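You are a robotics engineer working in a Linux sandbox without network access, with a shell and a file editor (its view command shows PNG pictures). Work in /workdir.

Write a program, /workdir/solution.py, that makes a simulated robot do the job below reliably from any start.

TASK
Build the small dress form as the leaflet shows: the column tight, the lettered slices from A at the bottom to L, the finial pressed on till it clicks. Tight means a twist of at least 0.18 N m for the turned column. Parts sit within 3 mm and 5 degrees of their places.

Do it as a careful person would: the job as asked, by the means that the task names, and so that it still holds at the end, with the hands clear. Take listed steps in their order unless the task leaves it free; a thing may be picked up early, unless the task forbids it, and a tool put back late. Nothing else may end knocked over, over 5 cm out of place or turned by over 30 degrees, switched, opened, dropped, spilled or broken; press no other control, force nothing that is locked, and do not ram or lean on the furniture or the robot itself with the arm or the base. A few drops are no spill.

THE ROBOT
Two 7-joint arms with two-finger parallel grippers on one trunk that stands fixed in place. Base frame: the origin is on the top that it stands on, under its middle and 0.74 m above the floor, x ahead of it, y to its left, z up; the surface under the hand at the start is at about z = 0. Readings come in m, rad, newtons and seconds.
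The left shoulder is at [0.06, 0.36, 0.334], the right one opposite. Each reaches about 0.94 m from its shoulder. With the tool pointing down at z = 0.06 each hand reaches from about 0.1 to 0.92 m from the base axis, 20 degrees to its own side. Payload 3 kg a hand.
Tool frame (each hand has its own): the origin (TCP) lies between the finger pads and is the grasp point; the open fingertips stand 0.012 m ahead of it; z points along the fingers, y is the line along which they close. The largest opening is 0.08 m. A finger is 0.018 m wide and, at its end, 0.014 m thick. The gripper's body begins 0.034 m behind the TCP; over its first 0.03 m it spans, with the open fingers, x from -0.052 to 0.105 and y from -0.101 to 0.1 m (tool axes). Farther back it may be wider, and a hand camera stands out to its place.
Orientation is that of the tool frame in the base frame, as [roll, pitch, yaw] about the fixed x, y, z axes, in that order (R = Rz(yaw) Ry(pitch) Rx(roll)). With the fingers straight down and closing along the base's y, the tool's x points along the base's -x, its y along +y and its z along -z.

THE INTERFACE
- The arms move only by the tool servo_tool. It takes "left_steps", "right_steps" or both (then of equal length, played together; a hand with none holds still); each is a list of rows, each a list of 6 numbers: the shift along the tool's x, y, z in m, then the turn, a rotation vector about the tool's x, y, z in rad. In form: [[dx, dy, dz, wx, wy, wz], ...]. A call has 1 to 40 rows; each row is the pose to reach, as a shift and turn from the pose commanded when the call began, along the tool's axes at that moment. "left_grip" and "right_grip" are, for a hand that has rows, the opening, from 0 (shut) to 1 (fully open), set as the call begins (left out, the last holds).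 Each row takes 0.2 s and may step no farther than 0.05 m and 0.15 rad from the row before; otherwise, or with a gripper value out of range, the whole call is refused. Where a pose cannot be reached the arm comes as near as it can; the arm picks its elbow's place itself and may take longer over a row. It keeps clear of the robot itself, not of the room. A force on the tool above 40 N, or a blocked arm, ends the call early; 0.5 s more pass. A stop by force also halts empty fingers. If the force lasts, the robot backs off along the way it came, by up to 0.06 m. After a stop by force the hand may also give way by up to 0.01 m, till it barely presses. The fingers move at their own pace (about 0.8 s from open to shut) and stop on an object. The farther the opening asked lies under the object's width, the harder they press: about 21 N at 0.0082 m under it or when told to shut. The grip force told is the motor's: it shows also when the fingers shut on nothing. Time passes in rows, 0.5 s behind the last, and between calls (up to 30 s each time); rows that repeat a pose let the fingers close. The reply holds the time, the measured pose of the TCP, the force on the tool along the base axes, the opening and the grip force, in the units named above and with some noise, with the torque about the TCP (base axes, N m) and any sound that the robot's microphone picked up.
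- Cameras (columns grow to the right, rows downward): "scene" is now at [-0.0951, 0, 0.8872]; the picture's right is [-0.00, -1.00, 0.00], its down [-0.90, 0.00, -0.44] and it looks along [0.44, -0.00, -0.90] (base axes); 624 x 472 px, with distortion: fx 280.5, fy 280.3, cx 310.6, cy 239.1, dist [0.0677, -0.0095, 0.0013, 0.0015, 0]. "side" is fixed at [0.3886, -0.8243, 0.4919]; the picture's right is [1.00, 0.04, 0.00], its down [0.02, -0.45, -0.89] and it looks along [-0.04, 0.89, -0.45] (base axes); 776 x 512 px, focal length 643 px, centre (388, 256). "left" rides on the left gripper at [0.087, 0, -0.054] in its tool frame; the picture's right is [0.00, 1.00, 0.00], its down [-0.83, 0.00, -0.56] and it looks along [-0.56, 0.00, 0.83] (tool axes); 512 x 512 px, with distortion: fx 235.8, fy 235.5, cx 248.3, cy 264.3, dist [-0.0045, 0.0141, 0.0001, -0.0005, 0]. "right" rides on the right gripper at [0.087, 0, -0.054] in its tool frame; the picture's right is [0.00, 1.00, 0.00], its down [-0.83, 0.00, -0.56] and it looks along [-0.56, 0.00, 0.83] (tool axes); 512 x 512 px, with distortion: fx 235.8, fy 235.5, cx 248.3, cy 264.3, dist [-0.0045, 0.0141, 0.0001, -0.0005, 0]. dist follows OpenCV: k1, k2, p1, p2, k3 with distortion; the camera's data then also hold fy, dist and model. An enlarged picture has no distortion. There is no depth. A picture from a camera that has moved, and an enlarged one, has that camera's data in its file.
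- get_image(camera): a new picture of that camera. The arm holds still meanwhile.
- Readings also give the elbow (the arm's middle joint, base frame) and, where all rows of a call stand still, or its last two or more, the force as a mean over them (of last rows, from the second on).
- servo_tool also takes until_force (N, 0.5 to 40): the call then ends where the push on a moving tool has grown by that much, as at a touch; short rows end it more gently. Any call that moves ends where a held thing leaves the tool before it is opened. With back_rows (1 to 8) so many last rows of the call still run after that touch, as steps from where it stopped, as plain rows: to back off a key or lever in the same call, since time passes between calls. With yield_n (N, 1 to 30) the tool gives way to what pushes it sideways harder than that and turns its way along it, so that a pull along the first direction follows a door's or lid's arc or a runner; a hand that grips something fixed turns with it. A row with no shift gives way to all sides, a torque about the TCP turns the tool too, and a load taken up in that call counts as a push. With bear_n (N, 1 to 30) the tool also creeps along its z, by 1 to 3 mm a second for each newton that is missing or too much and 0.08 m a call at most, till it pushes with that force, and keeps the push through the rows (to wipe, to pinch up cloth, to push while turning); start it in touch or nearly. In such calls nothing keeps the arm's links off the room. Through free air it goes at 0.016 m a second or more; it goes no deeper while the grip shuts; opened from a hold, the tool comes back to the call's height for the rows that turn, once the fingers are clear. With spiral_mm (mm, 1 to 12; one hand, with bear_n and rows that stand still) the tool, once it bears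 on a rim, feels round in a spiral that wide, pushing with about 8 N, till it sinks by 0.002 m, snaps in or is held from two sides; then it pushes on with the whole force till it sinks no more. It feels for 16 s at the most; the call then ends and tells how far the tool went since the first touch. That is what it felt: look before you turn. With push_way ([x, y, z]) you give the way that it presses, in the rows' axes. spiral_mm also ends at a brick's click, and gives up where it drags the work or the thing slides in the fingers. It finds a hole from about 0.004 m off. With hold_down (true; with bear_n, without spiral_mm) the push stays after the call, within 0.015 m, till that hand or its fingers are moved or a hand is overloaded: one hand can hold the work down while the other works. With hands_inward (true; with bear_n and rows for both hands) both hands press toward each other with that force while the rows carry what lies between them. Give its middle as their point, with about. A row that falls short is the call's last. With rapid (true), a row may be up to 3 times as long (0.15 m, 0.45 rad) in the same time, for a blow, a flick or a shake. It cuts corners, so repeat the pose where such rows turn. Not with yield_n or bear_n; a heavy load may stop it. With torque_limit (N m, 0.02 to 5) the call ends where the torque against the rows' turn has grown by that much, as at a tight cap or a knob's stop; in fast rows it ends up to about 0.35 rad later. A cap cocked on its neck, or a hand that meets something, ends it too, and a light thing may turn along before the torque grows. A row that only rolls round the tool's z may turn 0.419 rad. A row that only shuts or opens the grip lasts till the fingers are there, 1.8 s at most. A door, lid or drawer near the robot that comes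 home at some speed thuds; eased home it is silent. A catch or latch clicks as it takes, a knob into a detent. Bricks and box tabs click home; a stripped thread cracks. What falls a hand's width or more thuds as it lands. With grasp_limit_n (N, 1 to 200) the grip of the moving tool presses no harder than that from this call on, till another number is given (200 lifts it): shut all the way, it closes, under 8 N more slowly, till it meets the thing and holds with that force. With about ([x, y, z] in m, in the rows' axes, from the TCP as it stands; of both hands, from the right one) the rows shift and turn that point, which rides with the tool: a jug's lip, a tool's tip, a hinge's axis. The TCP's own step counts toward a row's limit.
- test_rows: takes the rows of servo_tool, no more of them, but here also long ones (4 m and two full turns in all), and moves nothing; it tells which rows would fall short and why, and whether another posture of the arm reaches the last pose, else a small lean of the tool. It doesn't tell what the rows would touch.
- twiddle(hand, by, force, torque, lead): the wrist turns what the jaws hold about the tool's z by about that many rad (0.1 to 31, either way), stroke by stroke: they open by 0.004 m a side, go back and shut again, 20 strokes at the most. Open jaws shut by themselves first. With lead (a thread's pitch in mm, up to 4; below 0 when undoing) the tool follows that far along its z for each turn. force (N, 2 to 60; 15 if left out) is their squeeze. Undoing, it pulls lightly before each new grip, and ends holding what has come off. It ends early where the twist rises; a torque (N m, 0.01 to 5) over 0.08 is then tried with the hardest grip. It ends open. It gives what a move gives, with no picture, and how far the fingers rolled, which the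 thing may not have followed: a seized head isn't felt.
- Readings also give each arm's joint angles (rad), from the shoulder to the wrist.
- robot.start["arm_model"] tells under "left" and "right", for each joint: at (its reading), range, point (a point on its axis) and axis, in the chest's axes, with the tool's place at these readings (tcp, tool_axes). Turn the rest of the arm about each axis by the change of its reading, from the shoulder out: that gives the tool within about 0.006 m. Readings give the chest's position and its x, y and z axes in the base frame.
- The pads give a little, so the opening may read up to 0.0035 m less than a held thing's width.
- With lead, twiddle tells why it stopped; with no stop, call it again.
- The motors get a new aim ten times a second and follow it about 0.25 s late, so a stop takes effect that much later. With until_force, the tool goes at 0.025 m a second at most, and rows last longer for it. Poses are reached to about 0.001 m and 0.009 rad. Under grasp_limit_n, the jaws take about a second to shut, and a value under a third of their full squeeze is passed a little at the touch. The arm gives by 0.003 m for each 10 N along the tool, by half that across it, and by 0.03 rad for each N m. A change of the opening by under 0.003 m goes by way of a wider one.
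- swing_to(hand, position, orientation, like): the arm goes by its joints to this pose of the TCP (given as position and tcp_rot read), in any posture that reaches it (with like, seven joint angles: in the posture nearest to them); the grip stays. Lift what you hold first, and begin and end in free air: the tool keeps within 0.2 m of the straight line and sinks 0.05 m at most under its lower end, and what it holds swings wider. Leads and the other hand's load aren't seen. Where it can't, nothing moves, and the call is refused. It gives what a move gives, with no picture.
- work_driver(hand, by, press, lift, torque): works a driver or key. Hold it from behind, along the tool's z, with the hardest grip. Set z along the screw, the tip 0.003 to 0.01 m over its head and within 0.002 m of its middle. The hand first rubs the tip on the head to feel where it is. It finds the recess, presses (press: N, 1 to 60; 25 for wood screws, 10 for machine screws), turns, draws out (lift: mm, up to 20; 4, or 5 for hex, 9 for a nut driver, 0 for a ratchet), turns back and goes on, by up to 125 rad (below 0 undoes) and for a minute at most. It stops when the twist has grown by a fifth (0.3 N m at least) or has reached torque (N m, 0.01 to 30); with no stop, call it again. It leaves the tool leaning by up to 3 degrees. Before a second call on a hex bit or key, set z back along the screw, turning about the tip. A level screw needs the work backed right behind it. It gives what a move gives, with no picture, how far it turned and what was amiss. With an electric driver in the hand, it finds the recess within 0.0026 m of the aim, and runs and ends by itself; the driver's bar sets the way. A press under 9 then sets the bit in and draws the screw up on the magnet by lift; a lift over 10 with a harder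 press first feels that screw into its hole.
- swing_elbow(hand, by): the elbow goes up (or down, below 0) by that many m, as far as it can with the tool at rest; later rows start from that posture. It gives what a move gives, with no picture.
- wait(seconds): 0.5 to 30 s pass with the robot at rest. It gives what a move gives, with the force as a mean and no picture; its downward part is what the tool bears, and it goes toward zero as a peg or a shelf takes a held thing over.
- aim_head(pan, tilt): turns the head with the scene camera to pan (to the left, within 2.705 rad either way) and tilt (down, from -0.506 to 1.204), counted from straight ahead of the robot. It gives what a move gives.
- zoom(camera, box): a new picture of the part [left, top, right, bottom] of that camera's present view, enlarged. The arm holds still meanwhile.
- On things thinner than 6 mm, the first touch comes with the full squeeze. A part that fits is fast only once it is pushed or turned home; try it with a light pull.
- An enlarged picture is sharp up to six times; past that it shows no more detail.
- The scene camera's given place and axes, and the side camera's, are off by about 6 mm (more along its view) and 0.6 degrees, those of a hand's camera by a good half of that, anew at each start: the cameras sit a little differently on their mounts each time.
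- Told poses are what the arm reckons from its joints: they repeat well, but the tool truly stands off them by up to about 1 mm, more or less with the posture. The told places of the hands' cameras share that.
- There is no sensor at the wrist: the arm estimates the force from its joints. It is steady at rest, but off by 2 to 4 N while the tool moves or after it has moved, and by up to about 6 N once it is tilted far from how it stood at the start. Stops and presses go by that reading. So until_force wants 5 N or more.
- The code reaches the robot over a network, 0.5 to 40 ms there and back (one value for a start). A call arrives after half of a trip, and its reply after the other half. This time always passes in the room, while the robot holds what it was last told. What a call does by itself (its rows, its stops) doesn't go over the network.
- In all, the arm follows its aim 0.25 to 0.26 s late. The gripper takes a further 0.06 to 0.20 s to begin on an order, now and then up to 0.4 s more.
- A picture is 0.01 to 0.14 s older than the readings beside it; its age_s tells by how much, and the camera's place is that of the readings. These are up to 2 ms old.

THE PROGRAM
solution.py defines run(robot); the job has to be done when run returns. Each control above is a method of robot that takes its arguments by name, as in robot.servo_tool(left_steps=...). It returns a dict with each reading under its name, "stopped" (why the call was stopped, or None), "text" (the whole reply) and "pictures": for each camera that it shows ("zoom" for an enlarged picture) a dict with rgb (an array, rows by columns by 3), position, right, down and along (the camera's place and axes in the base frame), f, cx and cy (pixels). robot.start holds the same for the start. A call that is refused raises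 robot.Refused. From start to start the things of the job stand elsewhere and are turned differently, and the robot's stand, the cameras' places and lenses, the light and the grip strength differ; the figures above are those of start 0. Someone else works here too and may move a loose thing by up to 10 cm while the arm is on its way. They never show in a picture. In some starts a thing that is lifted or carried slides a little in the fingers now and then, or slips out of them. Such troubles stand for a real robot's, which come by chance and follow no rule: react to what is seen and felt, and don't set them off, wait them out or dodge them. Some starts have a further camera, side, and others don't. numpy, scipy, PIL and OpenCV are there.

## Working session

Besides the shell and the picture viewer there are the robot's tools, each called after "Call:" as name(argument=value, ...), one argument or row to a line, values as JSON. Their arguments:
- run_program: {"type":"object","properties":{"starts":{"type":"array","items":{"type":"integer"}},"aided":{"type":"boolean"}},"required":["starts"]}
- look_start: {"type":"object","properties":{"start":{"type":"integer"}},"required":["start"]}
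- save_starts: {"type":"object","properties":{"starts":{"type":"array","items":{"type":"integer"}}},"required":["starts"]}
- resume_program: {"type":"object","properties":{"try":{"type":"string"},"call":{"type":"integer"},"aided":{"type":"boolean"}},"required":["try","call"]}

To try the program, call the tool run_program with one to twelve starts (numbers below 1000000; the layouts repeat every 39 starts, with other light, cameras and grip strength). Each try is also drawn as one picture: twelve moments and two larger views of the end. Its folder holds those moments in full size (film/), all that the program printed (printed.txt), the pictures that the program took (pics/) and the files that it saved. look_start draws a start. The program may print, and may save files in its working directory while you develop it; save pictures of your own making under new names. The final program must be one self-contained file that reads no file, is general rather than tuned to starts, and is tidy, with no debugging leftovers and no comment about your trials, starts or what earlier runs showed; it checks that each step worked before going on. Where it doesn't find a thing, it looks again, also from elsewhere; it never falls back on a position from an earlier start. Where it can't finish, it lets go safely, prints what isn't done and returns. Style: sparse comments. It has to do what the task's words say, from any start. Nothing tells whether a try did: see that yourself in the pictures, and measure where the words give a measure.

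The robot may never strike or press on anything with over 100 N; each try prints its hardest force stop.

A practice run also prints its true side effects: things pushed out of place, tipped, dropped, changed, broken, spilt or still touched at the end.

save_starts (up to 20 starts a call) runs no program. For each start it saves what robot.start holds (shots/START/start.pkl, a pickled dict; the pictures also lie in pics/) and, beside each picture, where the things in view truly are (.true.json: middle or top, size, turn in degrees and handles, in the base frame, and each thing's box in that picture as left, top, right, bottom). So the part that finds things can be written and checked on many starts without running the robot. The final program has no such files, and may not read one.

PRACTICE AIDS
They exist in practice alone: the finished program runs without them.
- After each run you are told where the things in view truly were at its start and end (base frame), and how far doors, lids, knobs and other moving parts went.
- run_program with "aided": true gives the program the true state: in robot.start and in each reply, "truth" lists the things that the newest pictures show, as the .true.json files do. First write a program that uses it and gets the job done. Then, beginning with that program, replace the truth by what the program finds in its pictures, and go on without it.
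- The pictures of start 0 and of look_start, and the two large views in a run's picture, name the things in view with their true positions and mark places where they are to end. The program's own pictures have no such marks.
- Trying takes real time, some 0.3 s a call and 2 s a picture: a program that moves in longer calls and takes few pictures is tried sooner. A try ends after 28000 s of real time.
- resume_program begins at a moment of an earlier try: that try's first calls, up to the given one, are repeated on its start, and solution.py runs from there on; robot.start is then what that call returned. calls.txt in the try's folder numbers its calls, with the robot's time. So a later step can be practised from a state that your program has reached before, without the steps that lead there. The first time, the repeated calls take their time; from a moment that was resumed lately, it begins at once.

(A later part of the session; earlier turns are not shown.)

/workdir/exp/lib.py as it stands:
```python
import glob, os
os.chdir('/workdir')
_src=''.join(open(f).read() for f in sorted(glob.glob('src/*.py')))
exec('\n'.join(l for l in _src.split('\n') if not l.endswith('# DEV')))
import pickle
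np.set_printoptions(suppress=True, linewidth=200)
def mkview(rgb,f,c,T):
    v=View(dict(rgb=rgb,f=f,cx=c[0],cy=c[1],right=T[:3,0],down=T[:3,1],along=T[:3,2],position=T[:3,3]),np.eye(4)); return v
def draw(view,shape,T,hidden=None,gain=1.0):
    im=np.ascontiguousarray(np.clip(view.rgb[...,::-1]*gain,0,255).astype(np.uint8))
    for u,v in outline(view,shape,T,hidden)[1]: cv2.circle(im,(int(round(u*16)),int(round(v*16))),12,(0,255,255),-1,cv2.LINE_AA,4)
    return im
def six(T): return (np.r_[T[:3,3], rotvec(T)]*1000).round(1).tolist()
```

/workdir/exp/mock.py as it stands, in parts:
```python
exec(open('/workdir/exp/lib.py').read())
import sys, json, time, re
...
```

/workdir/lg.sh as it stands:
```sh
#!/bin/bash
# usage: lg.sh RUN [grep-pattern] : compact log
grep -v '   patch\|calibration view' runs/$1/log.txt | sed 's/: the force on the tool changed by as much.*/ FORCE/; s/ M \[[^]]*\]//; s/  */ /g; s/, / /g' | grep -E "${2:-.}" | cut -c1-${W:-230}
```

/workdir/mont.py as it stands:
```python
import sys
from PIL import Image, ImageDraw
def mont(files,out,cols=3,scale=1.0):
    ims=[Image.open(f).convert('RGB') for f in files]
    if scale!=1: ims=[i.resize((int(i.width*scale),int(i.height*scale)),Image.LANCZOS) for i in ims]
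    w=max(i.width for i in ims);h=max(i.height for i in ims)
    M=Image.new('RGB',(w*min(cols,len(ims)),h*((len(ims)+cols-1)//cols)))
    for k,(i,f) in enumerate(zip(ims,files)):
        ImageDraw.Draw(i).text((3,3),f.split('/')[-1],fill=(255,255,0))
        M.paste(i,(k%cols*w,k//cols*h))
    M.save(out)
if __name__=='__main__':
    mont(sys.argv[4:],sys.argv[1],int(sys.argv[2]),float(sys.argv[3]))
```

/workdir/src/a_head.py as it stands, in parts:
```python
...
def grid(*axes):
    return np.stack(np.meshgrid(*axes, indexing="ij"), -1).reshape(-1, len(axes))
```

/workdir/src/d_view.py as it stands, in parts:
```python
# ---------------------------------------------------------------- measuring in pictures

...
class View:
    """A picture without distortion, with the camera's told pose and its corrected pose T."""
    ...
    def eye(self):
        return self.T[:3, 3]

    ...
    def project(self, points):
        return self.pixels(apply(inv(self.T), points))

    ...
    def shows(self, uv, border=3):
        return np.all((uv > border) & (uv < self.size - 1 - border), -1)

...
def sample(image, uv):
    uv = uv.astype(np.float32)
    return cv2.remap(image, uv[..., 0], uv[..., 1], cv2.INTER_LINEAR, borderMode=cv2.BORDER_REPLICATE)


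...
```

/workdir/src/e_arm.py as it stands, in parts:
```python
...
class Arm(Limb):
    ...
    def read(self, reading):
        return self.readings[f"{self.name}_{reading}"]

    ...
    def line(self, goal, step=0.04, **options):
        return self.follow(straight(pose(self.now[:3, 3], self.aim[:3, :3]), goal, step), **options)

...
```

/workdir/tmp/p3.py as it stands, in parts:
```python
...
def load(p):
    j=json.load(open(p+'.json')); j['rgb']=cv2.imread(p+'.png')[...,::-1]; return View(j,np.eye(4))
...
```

Call:
run_program(
  starts=[3,4,25,31,10,15,28,30],
  aided=true,
)

```text
start 3: the program ran to its end; ended at 600 s after 516 calls; force stops 0; side effects: none; picture: runs/016_start3/film.png
truly, at the start (base frame, m): form foot middle [0.46, 0.081, 0.022], turned -173.0 degrees; column collar middle [0.273, -0.068, 0.005], turned 163.0 degrees; hip plate middle [0.454, 0.405, 0.011], turned 11.0 degrees; form slice middle [0.335, 0.19, 0.01], turned -176.0 degrees; form slice middle [0.164, -0.194, 0.01], turned -84.0 degrees; form slice middle [0.197, 0.389, 0.01], turned 158.0 degrees; form slice middle [0.358, -0.06, 0.01], turned 105.0 degrees; form slice middle [0.5, 0.309, 0.01], turned -123.0 degrees; form slice middle [0.408, -0.197, 0.01], turned 64.0 degrees; form slice middle [0.428, 0.201, 0.01], turned 115.0 degrees; form slice middle [0.158, 0.001, 0.01], turned 52.0 degrees; form slice middle [0.361, 0.3, 0.01], turned -97.0 degrees; form slice middle [0.306, -0.257, 0.01], turned 148.0 degrees; form slice middle [0.163, 0.118, 0.01], turned -130.0 degrees; form slice middle [0.493, -0.114, 0.011], turned 8.0 degrees; form neck middle [0.29, 0.331, 0.019], turned 28.0 degrees
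truly, at the end (base frame, m): form foot middle [0.461, 0.081, 0.022], turned -172.0 degrees; column collar middle [0.461, 0.081, 0.027], turned 155.0 degrees; hip plate middle [0.461, 0.083, 0.092], turned -22.0 degrees; form slice middle [0.461, 0.082, 0.106], turned -22.0 degrees; form slice middle [0.462, 0.083, 0.119], turned -22.0 degrees; form slice middle [0.461, 0.083, 0.132], turned -22.0 degrees; form slice middle [0.461, 0.082, 0.145], turned -22.0 degrees; form slice middle [0.461, 0.081, 0.158], turned -22.0 degrees; form slice middle [0.461, 0.08, 0.171], turned -22.0 degrees; form slice middle [0.461, 0.08, 0.184], turned -22.0 degrees; form slice middle [0.461, 0.079, 0.197], turned -22.0 degrees; form slice middle [0.46, 0.077, 0.21], turned -22.0 degrees; form slice middle [0.46, 0.079, 0.223], turned -21.0 degrees; form slice middle [0.462, 0.082, 0.236], turned -21.0 degrees; form slice middle [0.462, 0.082, 0.25], turned -21.0 degrees; form neck middle [0.462, 0.081, 0.271], turned 13.0 degrees
T: it found no way there; nothing moved
The dress form is built.
real 1085 cpu 49

start 4: the program ran to its end; ended at 308 s after 250 calls; force stops 0; side effects: none; picture: runs/016_start4/film.png
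truly, at the start (base frame, m): form foot middle [0.362, 0.105, 0.022], turned -80.0 degrees; column collar middle [0.499, 0.295, 0.005], turned -90.0 degrees; hip plate middle [0.495, 0.097, 0.011], turned -102.0 degrees; form slice middle [0.313, 0.252, 0.01], turned -106.0 degrees; form slice middle [0.191, -0.227, 0.01], turned -8.0 degrees; form slice middle [0.287, 0.387, 0.01], turned 166.0 degrees; form slice middle [0.377, -0.025, 0.01], turned -180.0 degrees; form slice middle [0.499, 0.4, 0.01], turned -105.0 degrees; form slice middle [0.534, -0.174, 0.01], turned 86.0 degrees; form slice middle [0.49, 0.198, 0.01], turned -72.0 degrees; form slice middle [0.098, 0.028, 0.01], turned 60.0 degrees; form slice middle [0.399, 0.396, 0.01], turned 28.0 degrees; form slice middle [0.334, -0.117, 0.01], turned -68.0 degrees; form slice middle [0.136, 0.166, 0.01], turned 144.0 degrees; form slice middle [0.436, -0.099, 0.011], turned 159.0 degrees; form neck middle [0.183, 0.41, 0.019], turned -77.0 degrees
truly, at the end (base frame, m): form foot middle [0.362, 0.104, 0.022], turned -76.0 degrees; column collar middle [0.363, 0.104, 0.027], turned -122.0 degrees; hip plate middle [0.362, 0.105, 0.092], turned 0.0 degrees; form slice middle [0.362, 0.105, 0.106], turned 0.0 degrees; form slice middle [0.361, 0.106, 0.119], turned 0.0 degrees; form slice middle [0.33, 0.45, 0.01], turned 162.0 degrees; form slice middle [0.27, -0.042, 0.01], turned 180.0 degrees; form slice middle [0.499, 0.4, 0.01], turned -105.0 degrees; form slice middle [0.534, -0.174, 0.01], turned 86.0 degrees; form slice middle [0.49, 0.198, 0.01], turned -72.0 degrees; form slice middle [0.098, 0.028, 0.01], turned 60.0 degrees; form slice middle [0.399, 0.396, 0.01], turned 28.0 degrees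; form slice middle [0.334, -0.117, 0.01], turned -68.0 degrees; form slice middle [0.136, 0.166, 0.01], turned 144.0 degrees; form slice middle [0.436, -0.099, 0.011], turned 159.0 degrees; form neck middle [0.183, 0.41, 0.019], turned -77.0 degrees
T: it found no way there; nothing moved
T: it found no way there; nothing moved
T: C has moved or fallen
T: the left hand was stopped on its way
T: the left hand was stopped on its way
T: the left hand was stopped on its way
T: the left hand was stopped on its way
T: the left hand was stopped on its way
T: the left hand was stopped on its way
T: the left hand was stopped on its way
T: the left hand was stopped on its way
Stopped: the left hand was stopped on its way.
Not done: C, D, E, F, G, H, I, J, K, L, neck, ring, finial
real 548 cpu 38

start 25: the program ran to its end; ended at 74 s after 43 calls; force stops 0; side effects: none; picture: runs/016_start25/film.png
truly, at the start (base frame, m): form foot middle [0.32, -0.02, 0.022], turned -114.0 degrees; column collar middle [0.108, 0.003, 0.005], turned -60.0 degrees; hip plate middle [0.447, -0.036, 0.011], turned -99.0 degrees; form slice middle [0.328, 0.123, 0.01], turned -89.0 degrees; form slice middle [0.244, -0.334, 0.01], turned -92.0 degrees; form slice middle [0.237, 0.31, 0.01], turned -3.0 degrees; form slice middle [0.329, -0.169, 0.01], turned -14.0 degrees; form slice middle [0.479, 0.263, 0.01], turned -79.0 degrees; form slice middle [0.425, -0.291, 0.01], turned -60.0 degrees; form slice middle [0.41, 0.129, 0.01], turned -117.0 degrees; form slice middle [0.082, -0.08, 0.01], turned -163.0 degrees; form slice middle [0.375, 0.264, 0.01], turned 50.0 degrees; form slice middle [0.325, -0.273, 0.01], turned -87.0 degrees; form slice middle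 [0.185, 0.05, 0.01], turned -95.0 degrees; form slice middle [0.424, -0.163, 0.011], turned 24.0 degrees; form neck middle [0.169, 0.396, 0.019], turned -70.0 degrees
truly, at the end (base frame, m): form foot middle [0.32, -0.02, 0.022], turned -114.0 degrees; column collar middle [0.108, 0.003, 0.005], turned -60.0 degrees; hip plate middle [0.447, -0.036, 0.011], turned -99.0 degrees; form slice middle [0.328, 0.123, 0.01], turned -89.0 degrees; form slice middle [0.244, -0.334, 0.01], turned -92.0 degrees; form slice middle [0.237, 0.31, 0.01], turned -3.0 degrees; form slice middle [0.329, -0.169, 0.01], turned -14.0 degrees; form slice middle [0.479, 0.263, 0.01], turned -79.0 degrees; form slice middle [0.425, -0.291, 0.01], turned -60.0 degrees; form slice middle [0.41, 0.129, 0.01], turned -117.0 degrees; form slice middle [0.082, -0.08, 0.01], turned -163.0 degrees; form slice middle [0.375, 0.264, 0.01], turned 50.0 degrees; form slice middle [0.325, -0.273, 0.01], turned -87.0 degrees; form slice middle [0.185, 0.05, 0.01], turned -95.0 degrees; form slice middle [0.424, -0.163, 0.011], turned 24.0 degrees; form neck middle [0.169, 0.396, 0.019], turned -70.0 degrees
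T: no hand can get at collar
T: no hand can get at collar
T: no hand can get at collar
T: no hand can get at collar
T: no hand can get at collar
T: no hand can get at collar
T: no hand can get at collar
T: no hand can get at collar
T: no hand can get at collar
T: no hand can get at collar
T: no hand can get at collar
Stopped: no hand can get at collar.
Not done: collar, column, hip, A, B, C, D, E, F, G, H, I, J, K, L, neck, ring, finial
real 153 cpu 34

start 31: the program ran to its end; ended at 105 s after 70 calls; force stops 0; side effects: none; picture: runs/016_start31/film.png
truly, at the start (base frame, m): form foot middle [0.38, -0.172, 0.022], turned -96.0 degrees; column collar middle [0.174, -0.391, 0.005], turned -44.0 degrees; hip plate middle [0.496, -0.222, 0.011], turned -98.0 degrees; form slice middle [0.366, -0.031, 0.01], turned 67.0 degrees; form slice middle [0.297, -0.481, 0.01], turned 29.0 degrees; form slice middle [0.245, 0.029, 0.01], turned -89.0 degrees; form slice middle [0.401, -0.309, 0.01], turned -110.0 degrees; form slice middle [0.489, 0.122, 0.01], turned 52.0 degrees; form slice middle [0.6, -0.501, 0.01], turned 8.0 degrees; form slice middle [0.463, -0.067, 0.01], turned 3.0 degrees; form slice middle [0.213, -0.296, 0.01], turned 149.0 degrees; form slice middle [0.35, 0.102, 0.01], turned -14.0 degrees; form slice middle [0.411, -0.518, 0.01], turned -159.0 degrees; form slice middle [0.182, -0.14, 0.01], turned -25.0 degrees; form slice middle [0.498, -0.358, 0.011], turned -95.0 degrees; form neck middle [0.375, 0.254, 0.019], turned -164.0 degrees
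truly, at the end (base frame, m): form foot middle [0.38, -0.172, 0.022], turned -96.0 degrees; column collar middle [0.147, -0.381, 0.005], turned -42.0 degrees; hip plate middle [0.496, -0.222, 0.011], turned -98.0 degrees; form slice middle [0.366, -0.031, 0.01], turned 67.0 degrees; form slice middle [0.297, -0.481, 0.01], turned 29.0 degrees; form slice middle [0.245, 0.029, 0.01], turned -89.0 degrees; form slice middle [0.308, -0.322, 0.01], turned -108.0 degrees; form slice middle [0.489, 0.122, 0.01], turned 52.0 degrees; form slice middle [0.6, -0.501, 0.01], turned 8.0 degrees; form slice middle [0.463, -0.067, 0.01], turned 3.0 degrees; form slice middle [0.213, -0.296, 0.01], turned 149.0 degrees; form slice middle [0.35, 0.102, 0.01], turned -14.0 degrees; form slice middle [0.411, -0.518, 0.01], turned -159.0 degrees; form slice middle [0.182, -0.14, 0.01], turned -25.0 degrees; form slice middle [0.498, -0.358, 0.011], turned -95.0 degrees; form neck middle [0.375, 0.254, 0.019], turned -164.0 degrees
T: the fingers did not close on collar
T: collar has moved or fallen
T: no hand can get at collar
T: no hand can get at collar
T: no hand can get at collar
T: no hand can get at collar
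T: no hand can get at collar
T: no hand can get at collar
T: no hand can get at collar
T: no hand can get at collar
T: no hand can get at collar
Stopped: no hand can get at collar.
Not done: collar, column, hip, A, B, C, D, E, F, G, H, I, J, K, L, neck, ring, finial
real 177 cpu 37

start 10: the program ran to its end; ended at 731 s after 601 calls; force stops 0; side effects: none; picture: runs/016_start10/film.png
truly, at the start (base frame, m): form foot middle [0.327, 0.087, 0.022], turned -90.0 degrees; column collar middle [0.168, -0.016, 0.005], turned 12.0 degrees; hip plate middle [0.446, 0.123, 0.011], turned -75.0 degrees; form slice middle [0.354, 0.224, 0.01], turned -101.0 degrees; form slice middle [0.103, -0.117, 0.01], turned -45.0 degrees; form slice middle [0.139, 0.255, 0.01], turned -175.0 degrees; form slice middle [0.338, -0.079, 0.01], turned -84.0 degrees; form slice middle [0.424, 0.364, 0.01], turned -72.0 degrees; form slice middle [0.514, -0.173, 0.01], turned 178.0 degrees; form slice middle [0.434, 0.243, 0.01], turned -94.0 degrees; form slice middle [0.259, -0.061, 0.01], turned 94.0 degrees; form slice middle [0.316, 0.332, 0.01], turned -82.0 degrees; form slice middle [0.297, -0.185, 0.01], turned 29.0 degrees; form slice middle [0.198, 0.097, 0.01], turned 34.0 degrees; form slice middle [0.454, 0.027, 0.011], turned 97.0 degrees; form neck middle [0.202, 0.432, 0.019], turned 63.0 degrees
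truly, at the end (base frame, m): form foot middle [0.326, 0.087, 0.022], turned -89.0 degrees; column collar middle [0.326, 0.087, 0.027], turned -37.0 degrees; hip plate middle [0.327, 0.085, 0.092], turned -157.0 degrees; form slice middle [0.327, 0.085, 0.106], turned -157.0 degrees; form slice middle [0.327, 0.084, 0.119], turned -157.0 degrees; form slice middle [0.327, 0.085, 0.132], turned -157.0 degrees; form slice middle [0.327, 0.086, 0.145], turned -157.0 degrees; form slice middle [0.326, 0.087, 0.158], turned -156.0 degrees; form slice middle [0.326, 0.087, 0.171], turned -156.0 degrees; form slice middle [0.326, 0.088, 0.184], turned -156.0 degrees; form slice middle [0.325, 0.088, 0.197], turned -156.0 degrees; form slice middle [0.325, 0.091, 0.21], turned -156.0 degrees; form slice middle [0.326, 0.089, 0.223], turned -157.0 degrees; form slice middle [0.327, 0.086, 0.236], turned -157.0 degrees; form slice middle [0.327, 0.086, 0.25], turned -157.0 degrees; form neck middle [0.327, 0.087, 0.271], turned -8.0 degrees
T: column has moved or fallen
T: column has moved or fallen
T: it found no way there; nothing moved
The dress form is built.
real 1220 cpu 60

start 15: the program ran to its end; ended at 659 s after 542 calls; force stops 0; side effects: none; picture: runs/016_start15/film.png
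truly, at the start (base frame, m): form foot middle [0.391, 0.04, 0.022], turned -91.0 degrees; column collar middle [0.251, 0.396, 0.005], turned 145.0 degrees; hip plate middle [0.497, 0.037, 0.011], turned -90.0 degrees; form slice middle [0.385, 0.186, 0.01], turned -3.0 degrees; form slice middle [0.11, -0.164, 0.01], turned -18.0 degrees; form slice middle [0.269, 0.249, 0.01], turned -108.0 degrees; form slice middle [0.317, -0.094, 0.01], turned -56.0 degrees; form slice middle [0.475, 0.289, 0.01], turned -1.0 degrees; form slice middle [0.409, -0.139, 0.01], turned 83.0 degrees; form slice middle [0.474, 0.154, 0.01], turned -106.0 degrees; form slice middle [0.208, -0.15, 0.01], turned 94.0 degrees; form slice middle [0.356, 0.375, 0.01], turned -11.0 degrees; form slice middle [0.329, -0.25, 0.01], turned -136.0 degrees; form slice middle [0.224, 0.051, 0.01], turned -25.0 degrees; form slice middle [0.487, -0.16, 0.011], turned 91.0 degrees; form neck middle [0.163, 0.276, 0.019], turned 126.0 degrees
truly, at the end (base frame, m): form foot middle [0.391, 0.04, 0.022], turned -88.0 degrees; column collar middle [0.391, 0.04, 0.027], turned 69.0 degrees; hip plate middle [0.391, 0.038, 0.092], turned -180.0 degrees; form slice middle [0.392, 0.038, 0.106], turned -179.0 degrees; form slice middle [0.391, 0.038, 0.119], turned -179.0 degrees; form slice middle [0.391, 0.039, 0.132], turned -179.0 degrees; form slice middle [0.391, 0.04, 0.145], turned -179.0 degrees; form slice middle [0.391, 0.041, 0.158], turned -179.0 degrees; form slice middle [0.392, 0.041, 0.171], turned -180.0 degrees; form slice middle [0.392, 0.041, 0.184], turned -180.0 degrees; form slice middle [0.392, 0.042, 0.197], turned -180.0 degrees; form slice middle [0.392, 0.044, 0.21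], turned -180.0 degrees; form slice middle [0.392, 0.042, 0.223], turned -180.0 degrees; form slice middle [0.391, 0.039, 0.236], turned -180.0 degrees; form slice middle [0.391, 0.038, 0.25], turned 180.0 degrees; form neck middle [0.391, 0.04, 0.271], turned -149.0 degrees
T: I has moved or fallen
T: no hand can get at ring
T: no hand can get at ring
T: no hand can get at ring
T: no hand can get at ring
T: no hand can get at ring
T: no hand can get at ring
T: no hand can get at ring
T: no hand can get at ring
T: no hand can get at ring
T: no hand can get at ring
T: no hand can get at ring
Stopped: no hand can get at ring.
Not done: ring, finial
real 1139 cpu 63

start 28: the program ran to its end; ended at 594 s after 502 calls; force stops 4, the hardest at 79 N; side effects: none; picture: runs/016_start28/film.png
truly, at the start (base frame, m): form foot middle [0.402, -0.132, 0.022], turned -176.0 degrees; column collar middle [0.242, -0.021, 0.005], turned 140.0 degrees; hip plate middle [0.457, 0.267, 0.011], turned -150.0 degrees; form slice middle [0.412, -0.001, 0.01], turned 62.0 degrees; form slice middle [0.297, -0.347, 0.01], turned 90.0 degrees; form slice middle [0.284, 0.139, 0.01], turned 174.0 degrees; form slice middle [0.385, -0.253, 0.01], turned 169.0 degrees; form slice middle [0.503, 0.157, 0.01], turned -92.0 degrees; form slice middle [0.473, -0.349, 0.01], turned 3.0 degrees; form slice middle [0.5, 0.062, 0.01], turned 104.0 degrees; form slice middle [0.188, -0.368, 0.01], turned -94.0 degrees; form slice middle [0.404, 0.135, 0.01], turned -77.0 degrees; form slice middle [0.381, -0.394, 0.01], turned -88.0 degrees; form slice middle [0.161, 0.048, 0.01], turned 88.0 degrees; form slice middle [0.494, -0.272, 0.011], turned 102.0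 degrees; form neck middle [0.133, 0.203, 0.019], turned 157.0 degrees
truly, at the end (base frame, m): form foot middle [0.403, -0.131, 0.022], turned -173.0 degrees; column collar middle [0.402, -0.131, 0.027], turned 149.0 degrees; hip plate middle [0.402, -0.13, 0.092], turned 22.0 degrees; form slice middle [0.402, -0.13, 0.106], turned 21.0 degrees; form slice middle [0.402, -0.13, 0.119], turned 21.0 degrees; form slice middle [0.402, -0.131, 0.132], turned 21.0 degrees; form slice middle [0.402, -0.132, 0.145], turned 21.0 degrees; form slice middle [0.403, -0.133, 0.158], turned 21.0 degrees; form slice middle [0.403, -0.133, 0.171], turned 20.0 degrees; form slice middle [0.403, -0.133, 0.184], turned 20.0 degrees; form slice middle [0.404, -0.134, 0.197], turned 20.0 degrees; form slice middle [0.404, -0.136, 0.21], turned 20.0 degrees; form slice middle [0.404, -0.134, 0.223], turned 20.0 degrees; form slice middle [0.403, -0.131, 0.236], turned 20.0 degrees; form slice middle [0.403, -0.13, 0.25], turned 20.0 degrees; form neck middle [0.403, -0.131, 0.271], turned -164.0 degrees
T: A has moved or fallen
T: the left hand was stopped on its way
T: the left hand was stopped on its way
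T: the left hand was stopped on its way
T: the left hand was stopped on its way
The dress form is built.
real 1068 cpu 50

start 30: the program ran to its end; ended at 326 s after 259 calls; force stops 0; side effects: none; picture: runs/016_start30/film.png
truly, at the start (base frame, m): form foot middle [0.362, -0.086, 0.022], turned -89.0 degrees; column collar middle [0.146, -0.073, 0.005], turned 26.0 degrees; hip plate middle [0.476, -0.059, 0.011], turned -91.0 degrees; form slice middle [0.389, 0.066, 0.01], turned 100.0 degrees; form slice middle [0.052, -0.214, 0.01], turned 56.0 degrees; form slice middle [0.129, 0.179, 0.01], turned -6.0 degrees; form slice middle [0.378, -0.203, 0.01], turned -93.0 degrees; form slice middle [0.493, 0.268, 0.01], turned -70.0 degrees; form slice middle [0.486, -0.245, 0.01], turned 97.0 degrees; form slice middle [0.477, 0.032, 0.01], turned -91.0 degrees; form slice middle [0.211, -0.205, 0.01], turned -55.0 degrees; form slice middle [0.37, 0.186, 0.01], turned -33.0 degrees; form slice middle [0.315, -0.305, 0.01], turned -119.0 degrees; form slice middle [0.187, 0.036, 0.01], turned 129.0 degrees; form slice middle [0.47, -0.148, 0.011], turned 0.0 degrees; form neck middle [0.284, 0.325, 0.019], turned 128.0 degrees
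truly, at the end (base frame, m): form foot middle [0.362, -0.087, 0.022], turned -86.0 degrees; column collar middle [0.363, -0.087, 0.027], turned 1.0 degrees; hip plate middle [0.363, -0.089, 0.092], turned -158.0 degrees; form slice middle [0.363, -0.089, 0.106], turned -158.0 degrees; form slice middle [0.364, -0.089, 0.119], turned -158.0 degrees; form slice middle [0.419, -0.351, 0.01], turned 1.0 degrees; form slice middle [0.378, -0.203, 0.01], turned -93.0 degrees; form slice middle [0.493, 0.268, 0.01], turned -70.0 degrees; form slice middle [0.486, -0.245, 0.01], turned 97.0 degrees; form slice middle [0.477, 0.032, 0.01], turned -91.0 degrees; form slice middle [0.211, -0.205, 0.01], turned -55.0 degrees; form slice middle [0.37, 0.186, 0.01], turned -33.0 degrees; form slice middle [0.279, -0.387, 0.01], turned -119.0 degrees; form slice middle [0.187, 0.036, 0.01], turned 129.0 degrees; form slice middle [0.47, -0.148, 0.011], turned 0.0 degrees; form neck middle [0.284, 0.325, 0.019], turned 128.0 degrees
T: it found no way there; nothing moved
T: it found no way there; nothing moved
T: it found no way there; nothing moved
T: it found no way there; nothing moved
T: it found no way there; nothing moved
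T: it found no way there; nothing moved
T: it found no way there; nothing moved
T: it found no way there; nothing moved
T: it found no way there; nothing moved
T: it found no way there; nothing moved
T: it found no way there; nothing moved
Stopped: it found no way there; nothing moved.
Not done: C, D, E, F, G, H, I, J, K, L, neck, ring, finial
real 605 cpu 44
```

```bash
cd /workdir; for r in 4 28; do echo == $r; ./lg.sh 016_start$r | grep -n -B4 'TROUBLE' | cut -c1-330 | head -${N:-42} | sed 's/ TRUE.*//; s/ up \[[^]]*\]//' | cut -c1-210; done
```

```text
== 4
229-[ 508] 277.9 r servo [133.0 -783.8 403.9] yaw -1.40 gap 67.6 F [-0.2 0.1 -0.7]
230-[ 512] 281.1 l swing [446.9 547.4 404.6] yaw 0.45 gap 71.4 F [-0.1 -0.7 -0.6]
231-[ 514] 283.2 r swing [372.9 -537.3 403.5] yaw 0.01 gap 67.6 F [0.1 -0.1 -0.6]
232-[ 516] 285.4 r swing [392.5 -221.9 403.5] yaw 1.48 gap 67.6 F [0.2 -0.1 -0.4]
233:[ 517] TROUBLE NoWay it found no way there; nothing moved
234-[ 517] STEP C t 285.4
235-[ 517] PLAN C right 1.1 grip 0 lean 0.0 use 2 [361.3 103.8 121.4] yaw -0.6
236-[ 518] 286.3 r servo [392.6 -222.3 403.5] yaw 1.47 gap 67.6 F [0.1 0.2 -0.4]
237:[ 518] TROUBLE NoWay it found no way there; nothing moved
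--
240-[ 520] 287.8 l servo [447.2 547.1 404.4] yaw 0.45 gap 68.4 F [-0.4 0.1 -0.1]
241-[ 525] 291.2 l swing [286.2 387.0 73.7] yaw -0.25 gap 68.4 F [-0.8 0.0 -0.2]
242-[ 526] 292.0 l servo [287.4 388.1 53.5] yaw -0.25 gap 68.4 F [-0.3 0.6 1.4]
243-[ 527] measure 40 C 0.03 [298.5 399.4 -0.2] yaw 159.9 moved [-8.6 -13.0 -0.0 0.1 0.2 -102.3]
244:[ 527] TROUBLE Lost C has moved or fallen
245-[ 527] missing C
246-[ 529] 293.1 l servo [286.9 387.4 121.0] yaw -0.25 gap 68.4 F [0.0 -0.5 -1.6] left hand out of reach approached as far as the arm can: row 2 (row 2: the arm would meet the robot's body; short by 0.01 m and 
247-[ 529] STEP C t 293.1
248-[ 530] 293.8 l servo [286.9 387.4 120.9] yaw -0.25 gap 68.4 F [-0.2 -0.7 -1.6] left hand out of reach approached as far as the arm can: row 1 (row 1: the arm would meet the robot's body; short by 0.02 m and
249:[ 530] TROUBLE Trouble the left hand was stopped on its way
250-[ 531] 294.6 l servo [286.9 387.4 120.9] yaw -0.25 gap 68.4 F [-0.2 -0.8 -1.6] left hand out of reach approached as far as the arm can: row 1 (row 1: the arm would meet the robot's body; short by 0.029 m an
251-[ 531] STEP C t 294.6
252-[ 532] 295.4 l servo [286.9 387.4 120.9] yaw -0.25 gap 68.4 F [-0.2 -0.7 -1.6] left hand out of reach approached as far as the arm can: row 1 (row 1: the arm would meet the robot's body; short by 0.04 m and
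253:[ 532] TROUBLE Trouble the left hand was stopped on its way
254-[ 533] 296.1 l servo [286.9 387.4 120.9] yaw -0.25 gap 68.4 F [-0.3 -0.8 -1.6] left hand out of reach approached as far as the arm can: row 1 (row 1: the arm would meet the robot's body; short by 0.029 m an
255-[ 533] STEP C t 296.1
256-[ 534] 296.9 l servo [286.9 387.4 120.9] yaw -0.25 gap 68.4 F [-0.2 -0.7 -1.7] left hand out of reach approached as far as the arm can: row 1 (row 1: the arm would meet the robot's body; short by 0.04 m and
257:[ 534] TROUBLE Trouble the left hand was stopped on its way
258-[ 535] 297.6 l servo [286.9 387.4 120.9] yaw -0.25 gap 68.4 F [-0.2 -0.6 -1.7] left hand out of reach approached as far as the arm can: row 1 (row 1: the arm would meet the robot's body; short by 0.029 m an
259-[ 535] STEP C t 297.6
260-[ 535] 298.4 l servo [286.9 387.4 120.9] yaw -0.25 gap 68.4 F [-0.2 -0.9 -1.6] left hand out of reach approached as far as the arm can: row 1 (row 1: the arm would meet the robot's body; short by 0.04 m and
261:[ 535] TROUBLE Trouble the left hand was stopped on its way
262-[ 536] 299.1 l servo [286.9 387.4 120.9] yaw -0.25 gap 68.4 F [-0.1 -1.0 -1.6] left hand out of reach approached as far as the arm can: row 1 (row 1: the arm would meet the robot's body; short by 0.029 m an
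263-[ 536] STEP C t 299.1
264-[ 537] 299.9 l servo [286.9 387.4 120.9] yaw -0.25 gap 68.4 F [-0.1 -0.8 -1.6] left hand out of reach approached as far as the arm can: row 1 (row 1: the arm would meet the robot's body; short by 0.04 m and
265:[ 537] TROUBLE Trouble the left hand was stopped on its way
266-[ 538] 300.6 l servo [286.9 387.4 120.9] yaw -0.25 gap 68.4 F [0.0 -0.7 -1.4] left hand out of reach approached as far as the arm can: row 1 (row 1: the arm would meet the robot's body; short by 0.029 m and
267-[ 538] STEP C t 300.6
268-[ 539] 301.4 l servo [286.9 387.4 120.9] yaw -0.25 gap 68.4 F [-0.2 -0.7 -1.3] left hand out of reach approached as far as the arm can: row 1 (row 1: the arm would meet the robot's body; short by 0.04 m and
269:[ 539] TROUBLE Trouble the left hand was stopped on its way
270-[ 540] 302.2 l servo [286.9 387.4 120.9] yaw -0.25 gap 68.4 F [-0.2 -0.8 -1.5] left hand out of reach approached as far as the arm can: row 1 (row 1: the arm would meet the robot's body; short by 0.029 m an
271-[ 540] STEP C t 302.2
== 28
163-[ 385] 213.2 l servo [446.9 547.4 404.0] yaw 0.45 gap 68.6 F [0.3 -0.7 0.9]
164-[ 391] 218.1 r swing [446.7 -547.2 404.0] yaw -0.45 gap 66.1 F [0.6 -1.1 -1.8]
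165-[ 395] 220.7 l swing [411.7 -1.7 53.1] yaw -2.06 gap 68.6 F [1.9 -0.2 0.8]
166-[ 396] measure 26 A 0.04 [425.2 -14.6 -0.3] yaw 71.0 moved [-5.3 -16.3 -0.1 0.0 -0.5 154.5]
167:[ 396] TROUBLE Lost A has moved or fallen
--
406-[ 795] STEP K t 453.7
407-[ 795] PLAN K right 1.2 grip 0.8 lean 0.4 use 2 [402.3 -131.7 225.8] yaw 20.1
408-[ 796] 454.9 r servo [402.7 -134.4 261.0] yaw 0.35 gap 57.7 F [-0.7 -1.9 -2.7]
409-[ 797] 456.7 l swing [277.1 731.1 403.9] yaw 1.04 gap 71.1 F [0.7 -1.3 0.1] stopped (left hand): the force on the tool passed its limit at 40 N (the readings are from after the stop); the commanded pose is 
410:[ 797] TROUBLE Trouble the left hand was stopped on its way
--
412-[ 798] STEP K t 457.6
413-[ 798] PLAN K right 1.4 grip 0.8 lean 0.4 use 2 [402.3 -131.7 225.8] yaw 20.1
414-[ 799] 458.4 r servo [402.1 -134.5 312.7] yaw 0.35 gap 57.7 F [-0.9 -0.9 -1.5]
415-[ 799] 459.4 l swing [275.2 731.3 403.7] yaw 1.04 gap 71.1 F [-0.3 -0.6 0.9] stopped (left hand): the force on the tool passed its limit at 40 N (the readings are from after the stop); the commanded pose is
416:[ 799] TROUBLE Trouble the left hand was stopped on its way
--
470-[ 903] STEP neck t 517.0
471-[ 903] PLAN neck right 0.3 grip 0 lean 0.0 use 2 [403.4 -132.4 251.8] yaw -114.9
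472-[ 905] 518.6 r servo [402.9 -132.5 285.7] yaw 1.92 gap 38.8 F [-0.9 -1.1 -4.0]
473-[ 907] 520.5 l swing [265.8 734.5 404.1] yaw 1.08 gap 58.8 F [3.2 -1.6 1.6] stopped (left hand): the force on the tool passed its limit at 79 N (the readings are from after the stop); the commanded pose is 
474:[ 907] TROUBLE Trouble the left hand was stopped on its way
--
476-[ 907] STEP neck t 521.5
477-[ 908] PLAN neck right 0.9 grip 0 lean 0.0 use 2 [403.4 -132.4 251.8] yaw -114.9
478-[ 909] 522.5 r servo [402.8 -132.1 340.5] yaw 1.92 gap 38.8 F [-0.1 0.4 -2.7]
479-[ 910] 523.5 l swing [262.6 736.0 403.7] yaw 1.09 gap 58.8 F [-0.2 0.3 1.8] stopped (left hand): the force on the tool passed its limit at 40 N (the readings are from after the stop); the commanded pose is 
480:[ 910] TROUBLE Trouble the left hand was stopped on its way
```

```bash
cd /workdir && ls runs/016_start28/film runs/016_start28/pics | head -30; python3 mont.py tmp/m.png 3 0.8 shots/28/pics/000_scene.png $(ls runs/016_start28/film/*.png | sed -n '10p') $(ls runs/016_start28/pics/*.png | sed -n '1,12p' | grep zoom | sed -n '2p')
```

```text
runs/016_start28/film:
00_0s.png
01_24s.png
02_64s.png
03_94s.png
04_121s.png
05_153s.png
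06_194s.png
07_245s.png
08_304s.png
09_398s.png
10_495s.png
11_594s.png

runs/016_start28/pics:
000_left.json
000_left.png
000_right.json
000_right.png
000_scene.json
000_scene.png
000_side.json
000_side.png
003_zoom.json
003_zoom.png
007_zoom.json
007_zoom.png
008_zoom.json
008_zoom.png
009_zoom.json
```

View /workdir/tmp/m.png

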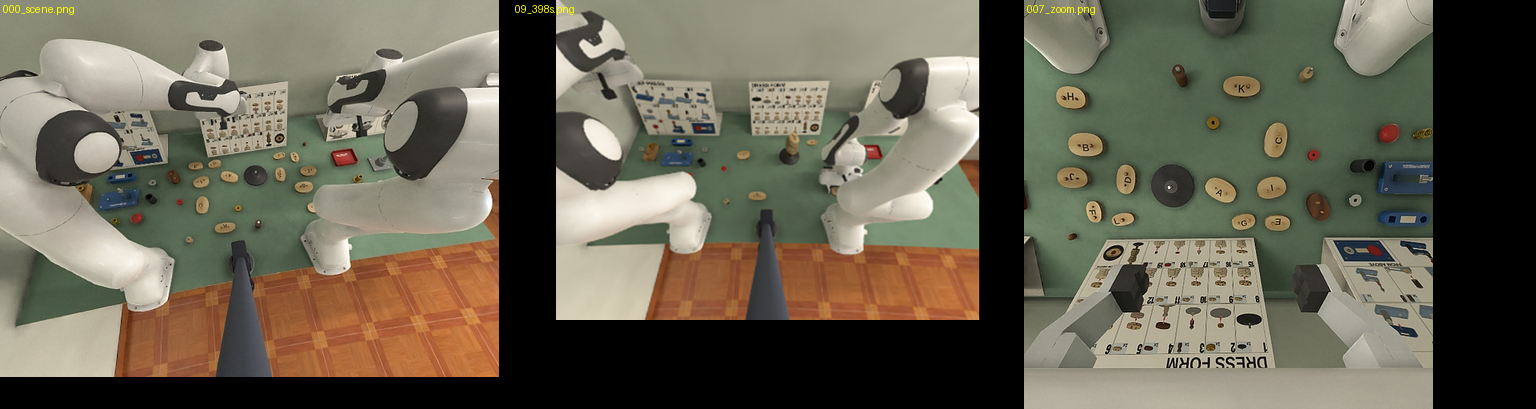

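```bash
cd /workdir && python3 - <<'EOF'
exec(open('/workdir/exp/lib.py').read())
import json
tiles=[]
for k in range(39):
    s=pickle.load(open(f'shots/{k}/start.pkl','rb')); p=s['pictures']['scene']
    K=np.array([[p['f'],0,p['cx']],[0,p.get('fy',p['f']),p['cy']],[0,0,1]])
    p=dict(p,rgb=cv2.undistort(np.asarray(p['rgb']),K,np.array(p.get('dist',[0]*5),float)))
    v=View(p,np.eye(4))
    xs=np.arange(0.9,-0.2,-0.01); ys=np.arange(1.5,-1.5,-0.01)
    uv=v.project(grid(xs,ys,[0])).reshape(len(xs),len(ys),2)
    im=sample(v.rgb,uv)*v.shows(uv)[...,None]
    im=np.ascontiguousarray(im[...,::-1]).astype(np.uint8)
    for y in (0.8,-0.8): cv2.line(im,(int((1.5-y)*100),0),(int((1.5-y)*100),110),(0,0,255),1)
    cv2.putText(im,str(k),(2,14),0,0.5,(0,255,255),1)
    tiles.append(im)
tiles.append(tiles[0]*0)
cv2.imwrite('tmp/m.png',np.vstack([np.hstack(tiles[i:i+5]) for i in range(0,40,5)]))
EOF
```

```text
(no output)
```

View /workdir/tmp/m.png

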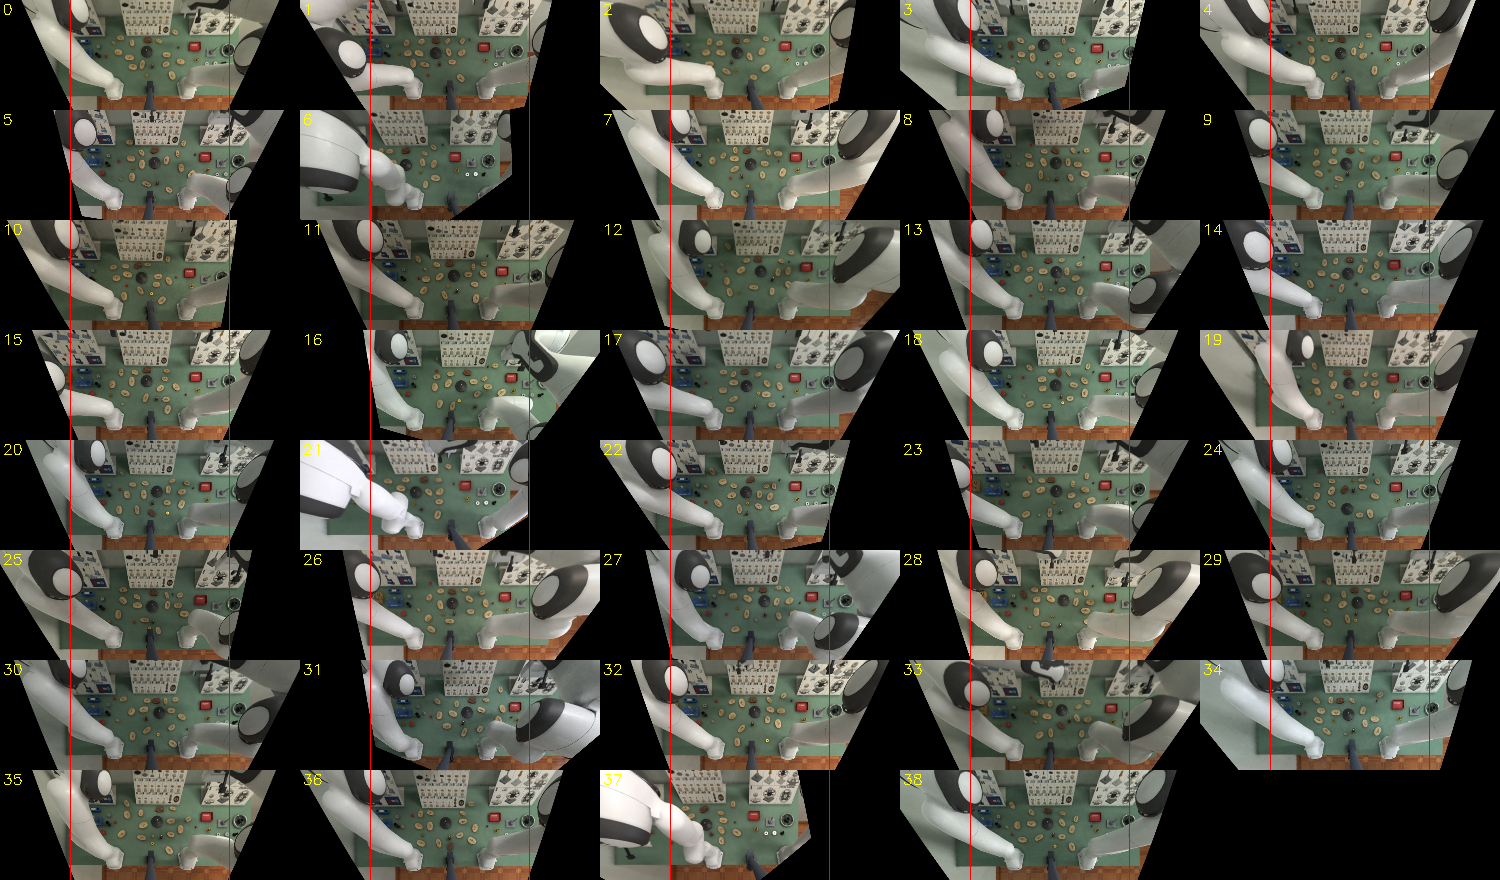

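```bash
cd /workdir && f() { sed 's/ TRUE.*//; s/ up \[[^]]*\]//; s/^[0-9]*[-:]\[ *[0-9]*\]//' | cut -c1-170; }; echo == 30; ./lg.sh 016_start30 | grep -n -B5 'TROUBLE' | head -24 | f; echo == 3; ./lg.sh 016_start3 | grep -n -B5 -A3 'TROUBLE' | f; echo == 10;  ./lg.sh 016_start10 | grep -n -B5 -A3 'TROUBLE NoWay' | f; echo == 4;  ./lg.sh 016_start4 | grep -n -B7 'TROUBLE NoWay' | head -3 | f; grep -c . runs/016_start30/calls.txt; tail -3 runs/016_start30/calls.txt | cut -c1-300
```

```text
== 30
 289.5 r servo [128.9 178.4 37.8] yaw 3.05 gap 68.4 F [-0.2 -0.3 0.1]
 291.0 r servo [129.0 178.2 16.6] yaw 3.05 gap 68.4 F [-2.0 -0.8 -0.7]
 measure 40 C 0.59 [128.3 177.1 0.2] yaw -5.9 moved [0.1 0.0 0.1 -1.7 -4.0 -4.1]
 292.6 r servo [128.6 178.6 16.6] yaw 3.04 gap 53.0 F [-0.4 -1.1 0.8]
 293.7 r servo [128.3 178.4 46.5] yaw 3.04 gap 53.0 F [-0.5 0.2 -1.9]
 TROUBLE NoWay it found no way there; nothing moved
 295.4 r servo [128.2 178.8 207.6] yaw 3.04 gap 53.0 F [-3.3 -0.6 -1.9]
 STEP C t 295.4
 TROUBLE NoWay it found no way there; nothing moved
 STEP C t 295.4
 TROUBLE NoWay it found no way there; nothing moved
 STEP C t 295.4
 TROUBLE NoWay it found no way there; nothing moved
 STEP C t 295.4
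 TROUBLE NoWay it found no way there; nothing moved
 STEP C t 295.4
 TROUBLE NoWay it found no way there; nothing moved
 STEP C t 295.4
 TROUBLE NoWay it found no way there; nothing moved
 STEP C t 295.4
 TROUBLE NoWay it found no way there; nothing moved
 STEP C t 295.4
 TROUBLE NoWay it found no way there; nothing moved
 STEP C t 295.4
== 3
 measure 37 C 0.72 [196.6 390.9 1.4] yaw 158.6 moved [-0.2 -0.1 0.4 1.7 1.1 2.9]
 261.6 r servo [196.3 389.3 16.6] yaw -0.38 gap 52.8 F [-2.0 0.5 -2.2]
 262.7 r servo [196.1 388.8 46.6] yaw -0.38 gap 52.8 F [-1.9 2.2 -0.5]
 265.3 l swing [446.8 172.6 404.0] yaw -0.45 gap 71.2 F [1.1 1.3 -0.9]
 267.1 r servo [196.1 388.7 266.0] yaw -0.38 gap 52.8 F [-2.8 0.9 -0.4]
 TROUBLE NoWay it found no way there; nothing moved
 STEP C t 267.1
 269.7 r swing [225.9 205.1 60.4] yaw 0.79 gap 52.8 F [-1.8 0.0 0.3]
 measure 38 C 0.75 [224.6 206.5 45.2] yaw -135.0 moved [-0.4 -0.4 0.0 3.1 5.2 -1.1]
== 10
 measure 40 A 0.71 [326.9 86.6 96.5] yaw -157.4 moved [-0.7 0.5 0.2 -7.0 3.2 -1.8]
 STEP B t 307.7
 PLAN B right 1.1 grip 0.4 lean 0.2 use 2 [326.0 86.7 108.7] yaw -157.3
 309.0 r servo [447.2 -547.0 403.7] yaw -0.45 gap 70.7 F [-1.2 0.9 -1.0]
 312.4 l swing [447.7 546.8 404.1] yaw 0.45 gap 69.9 F [-0.2 -2.1 -0.3]
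 TROUBLE NoWay it found no way there; nothing moved
 STEP B t 312.4
 PLAN B left 1.6 grip 0.8 lean 0.4 use 2 [326.0 86.7 108.7] yaw -157.3
 313.3 l servo [447.7 546.9 404.2] yaw 0.45 gap 69.9 F [-0.7 -1.7 -0.4]
== 4
 measure 39 B 0.76 [361.4 103.8 109.1] yaw -0.4 moved [0.1 0.0 0.2 1.1 2.4 3.0]
 STEP C t 276.4
 PLAN C right 1.1 grip 0 lean 0.0 use 2 [361.3 103.8 121.4] yaw -0.6
248
246 319.8 s servo_tool
247 320.8 s servo_tool
248 325.7 s swing_to
```

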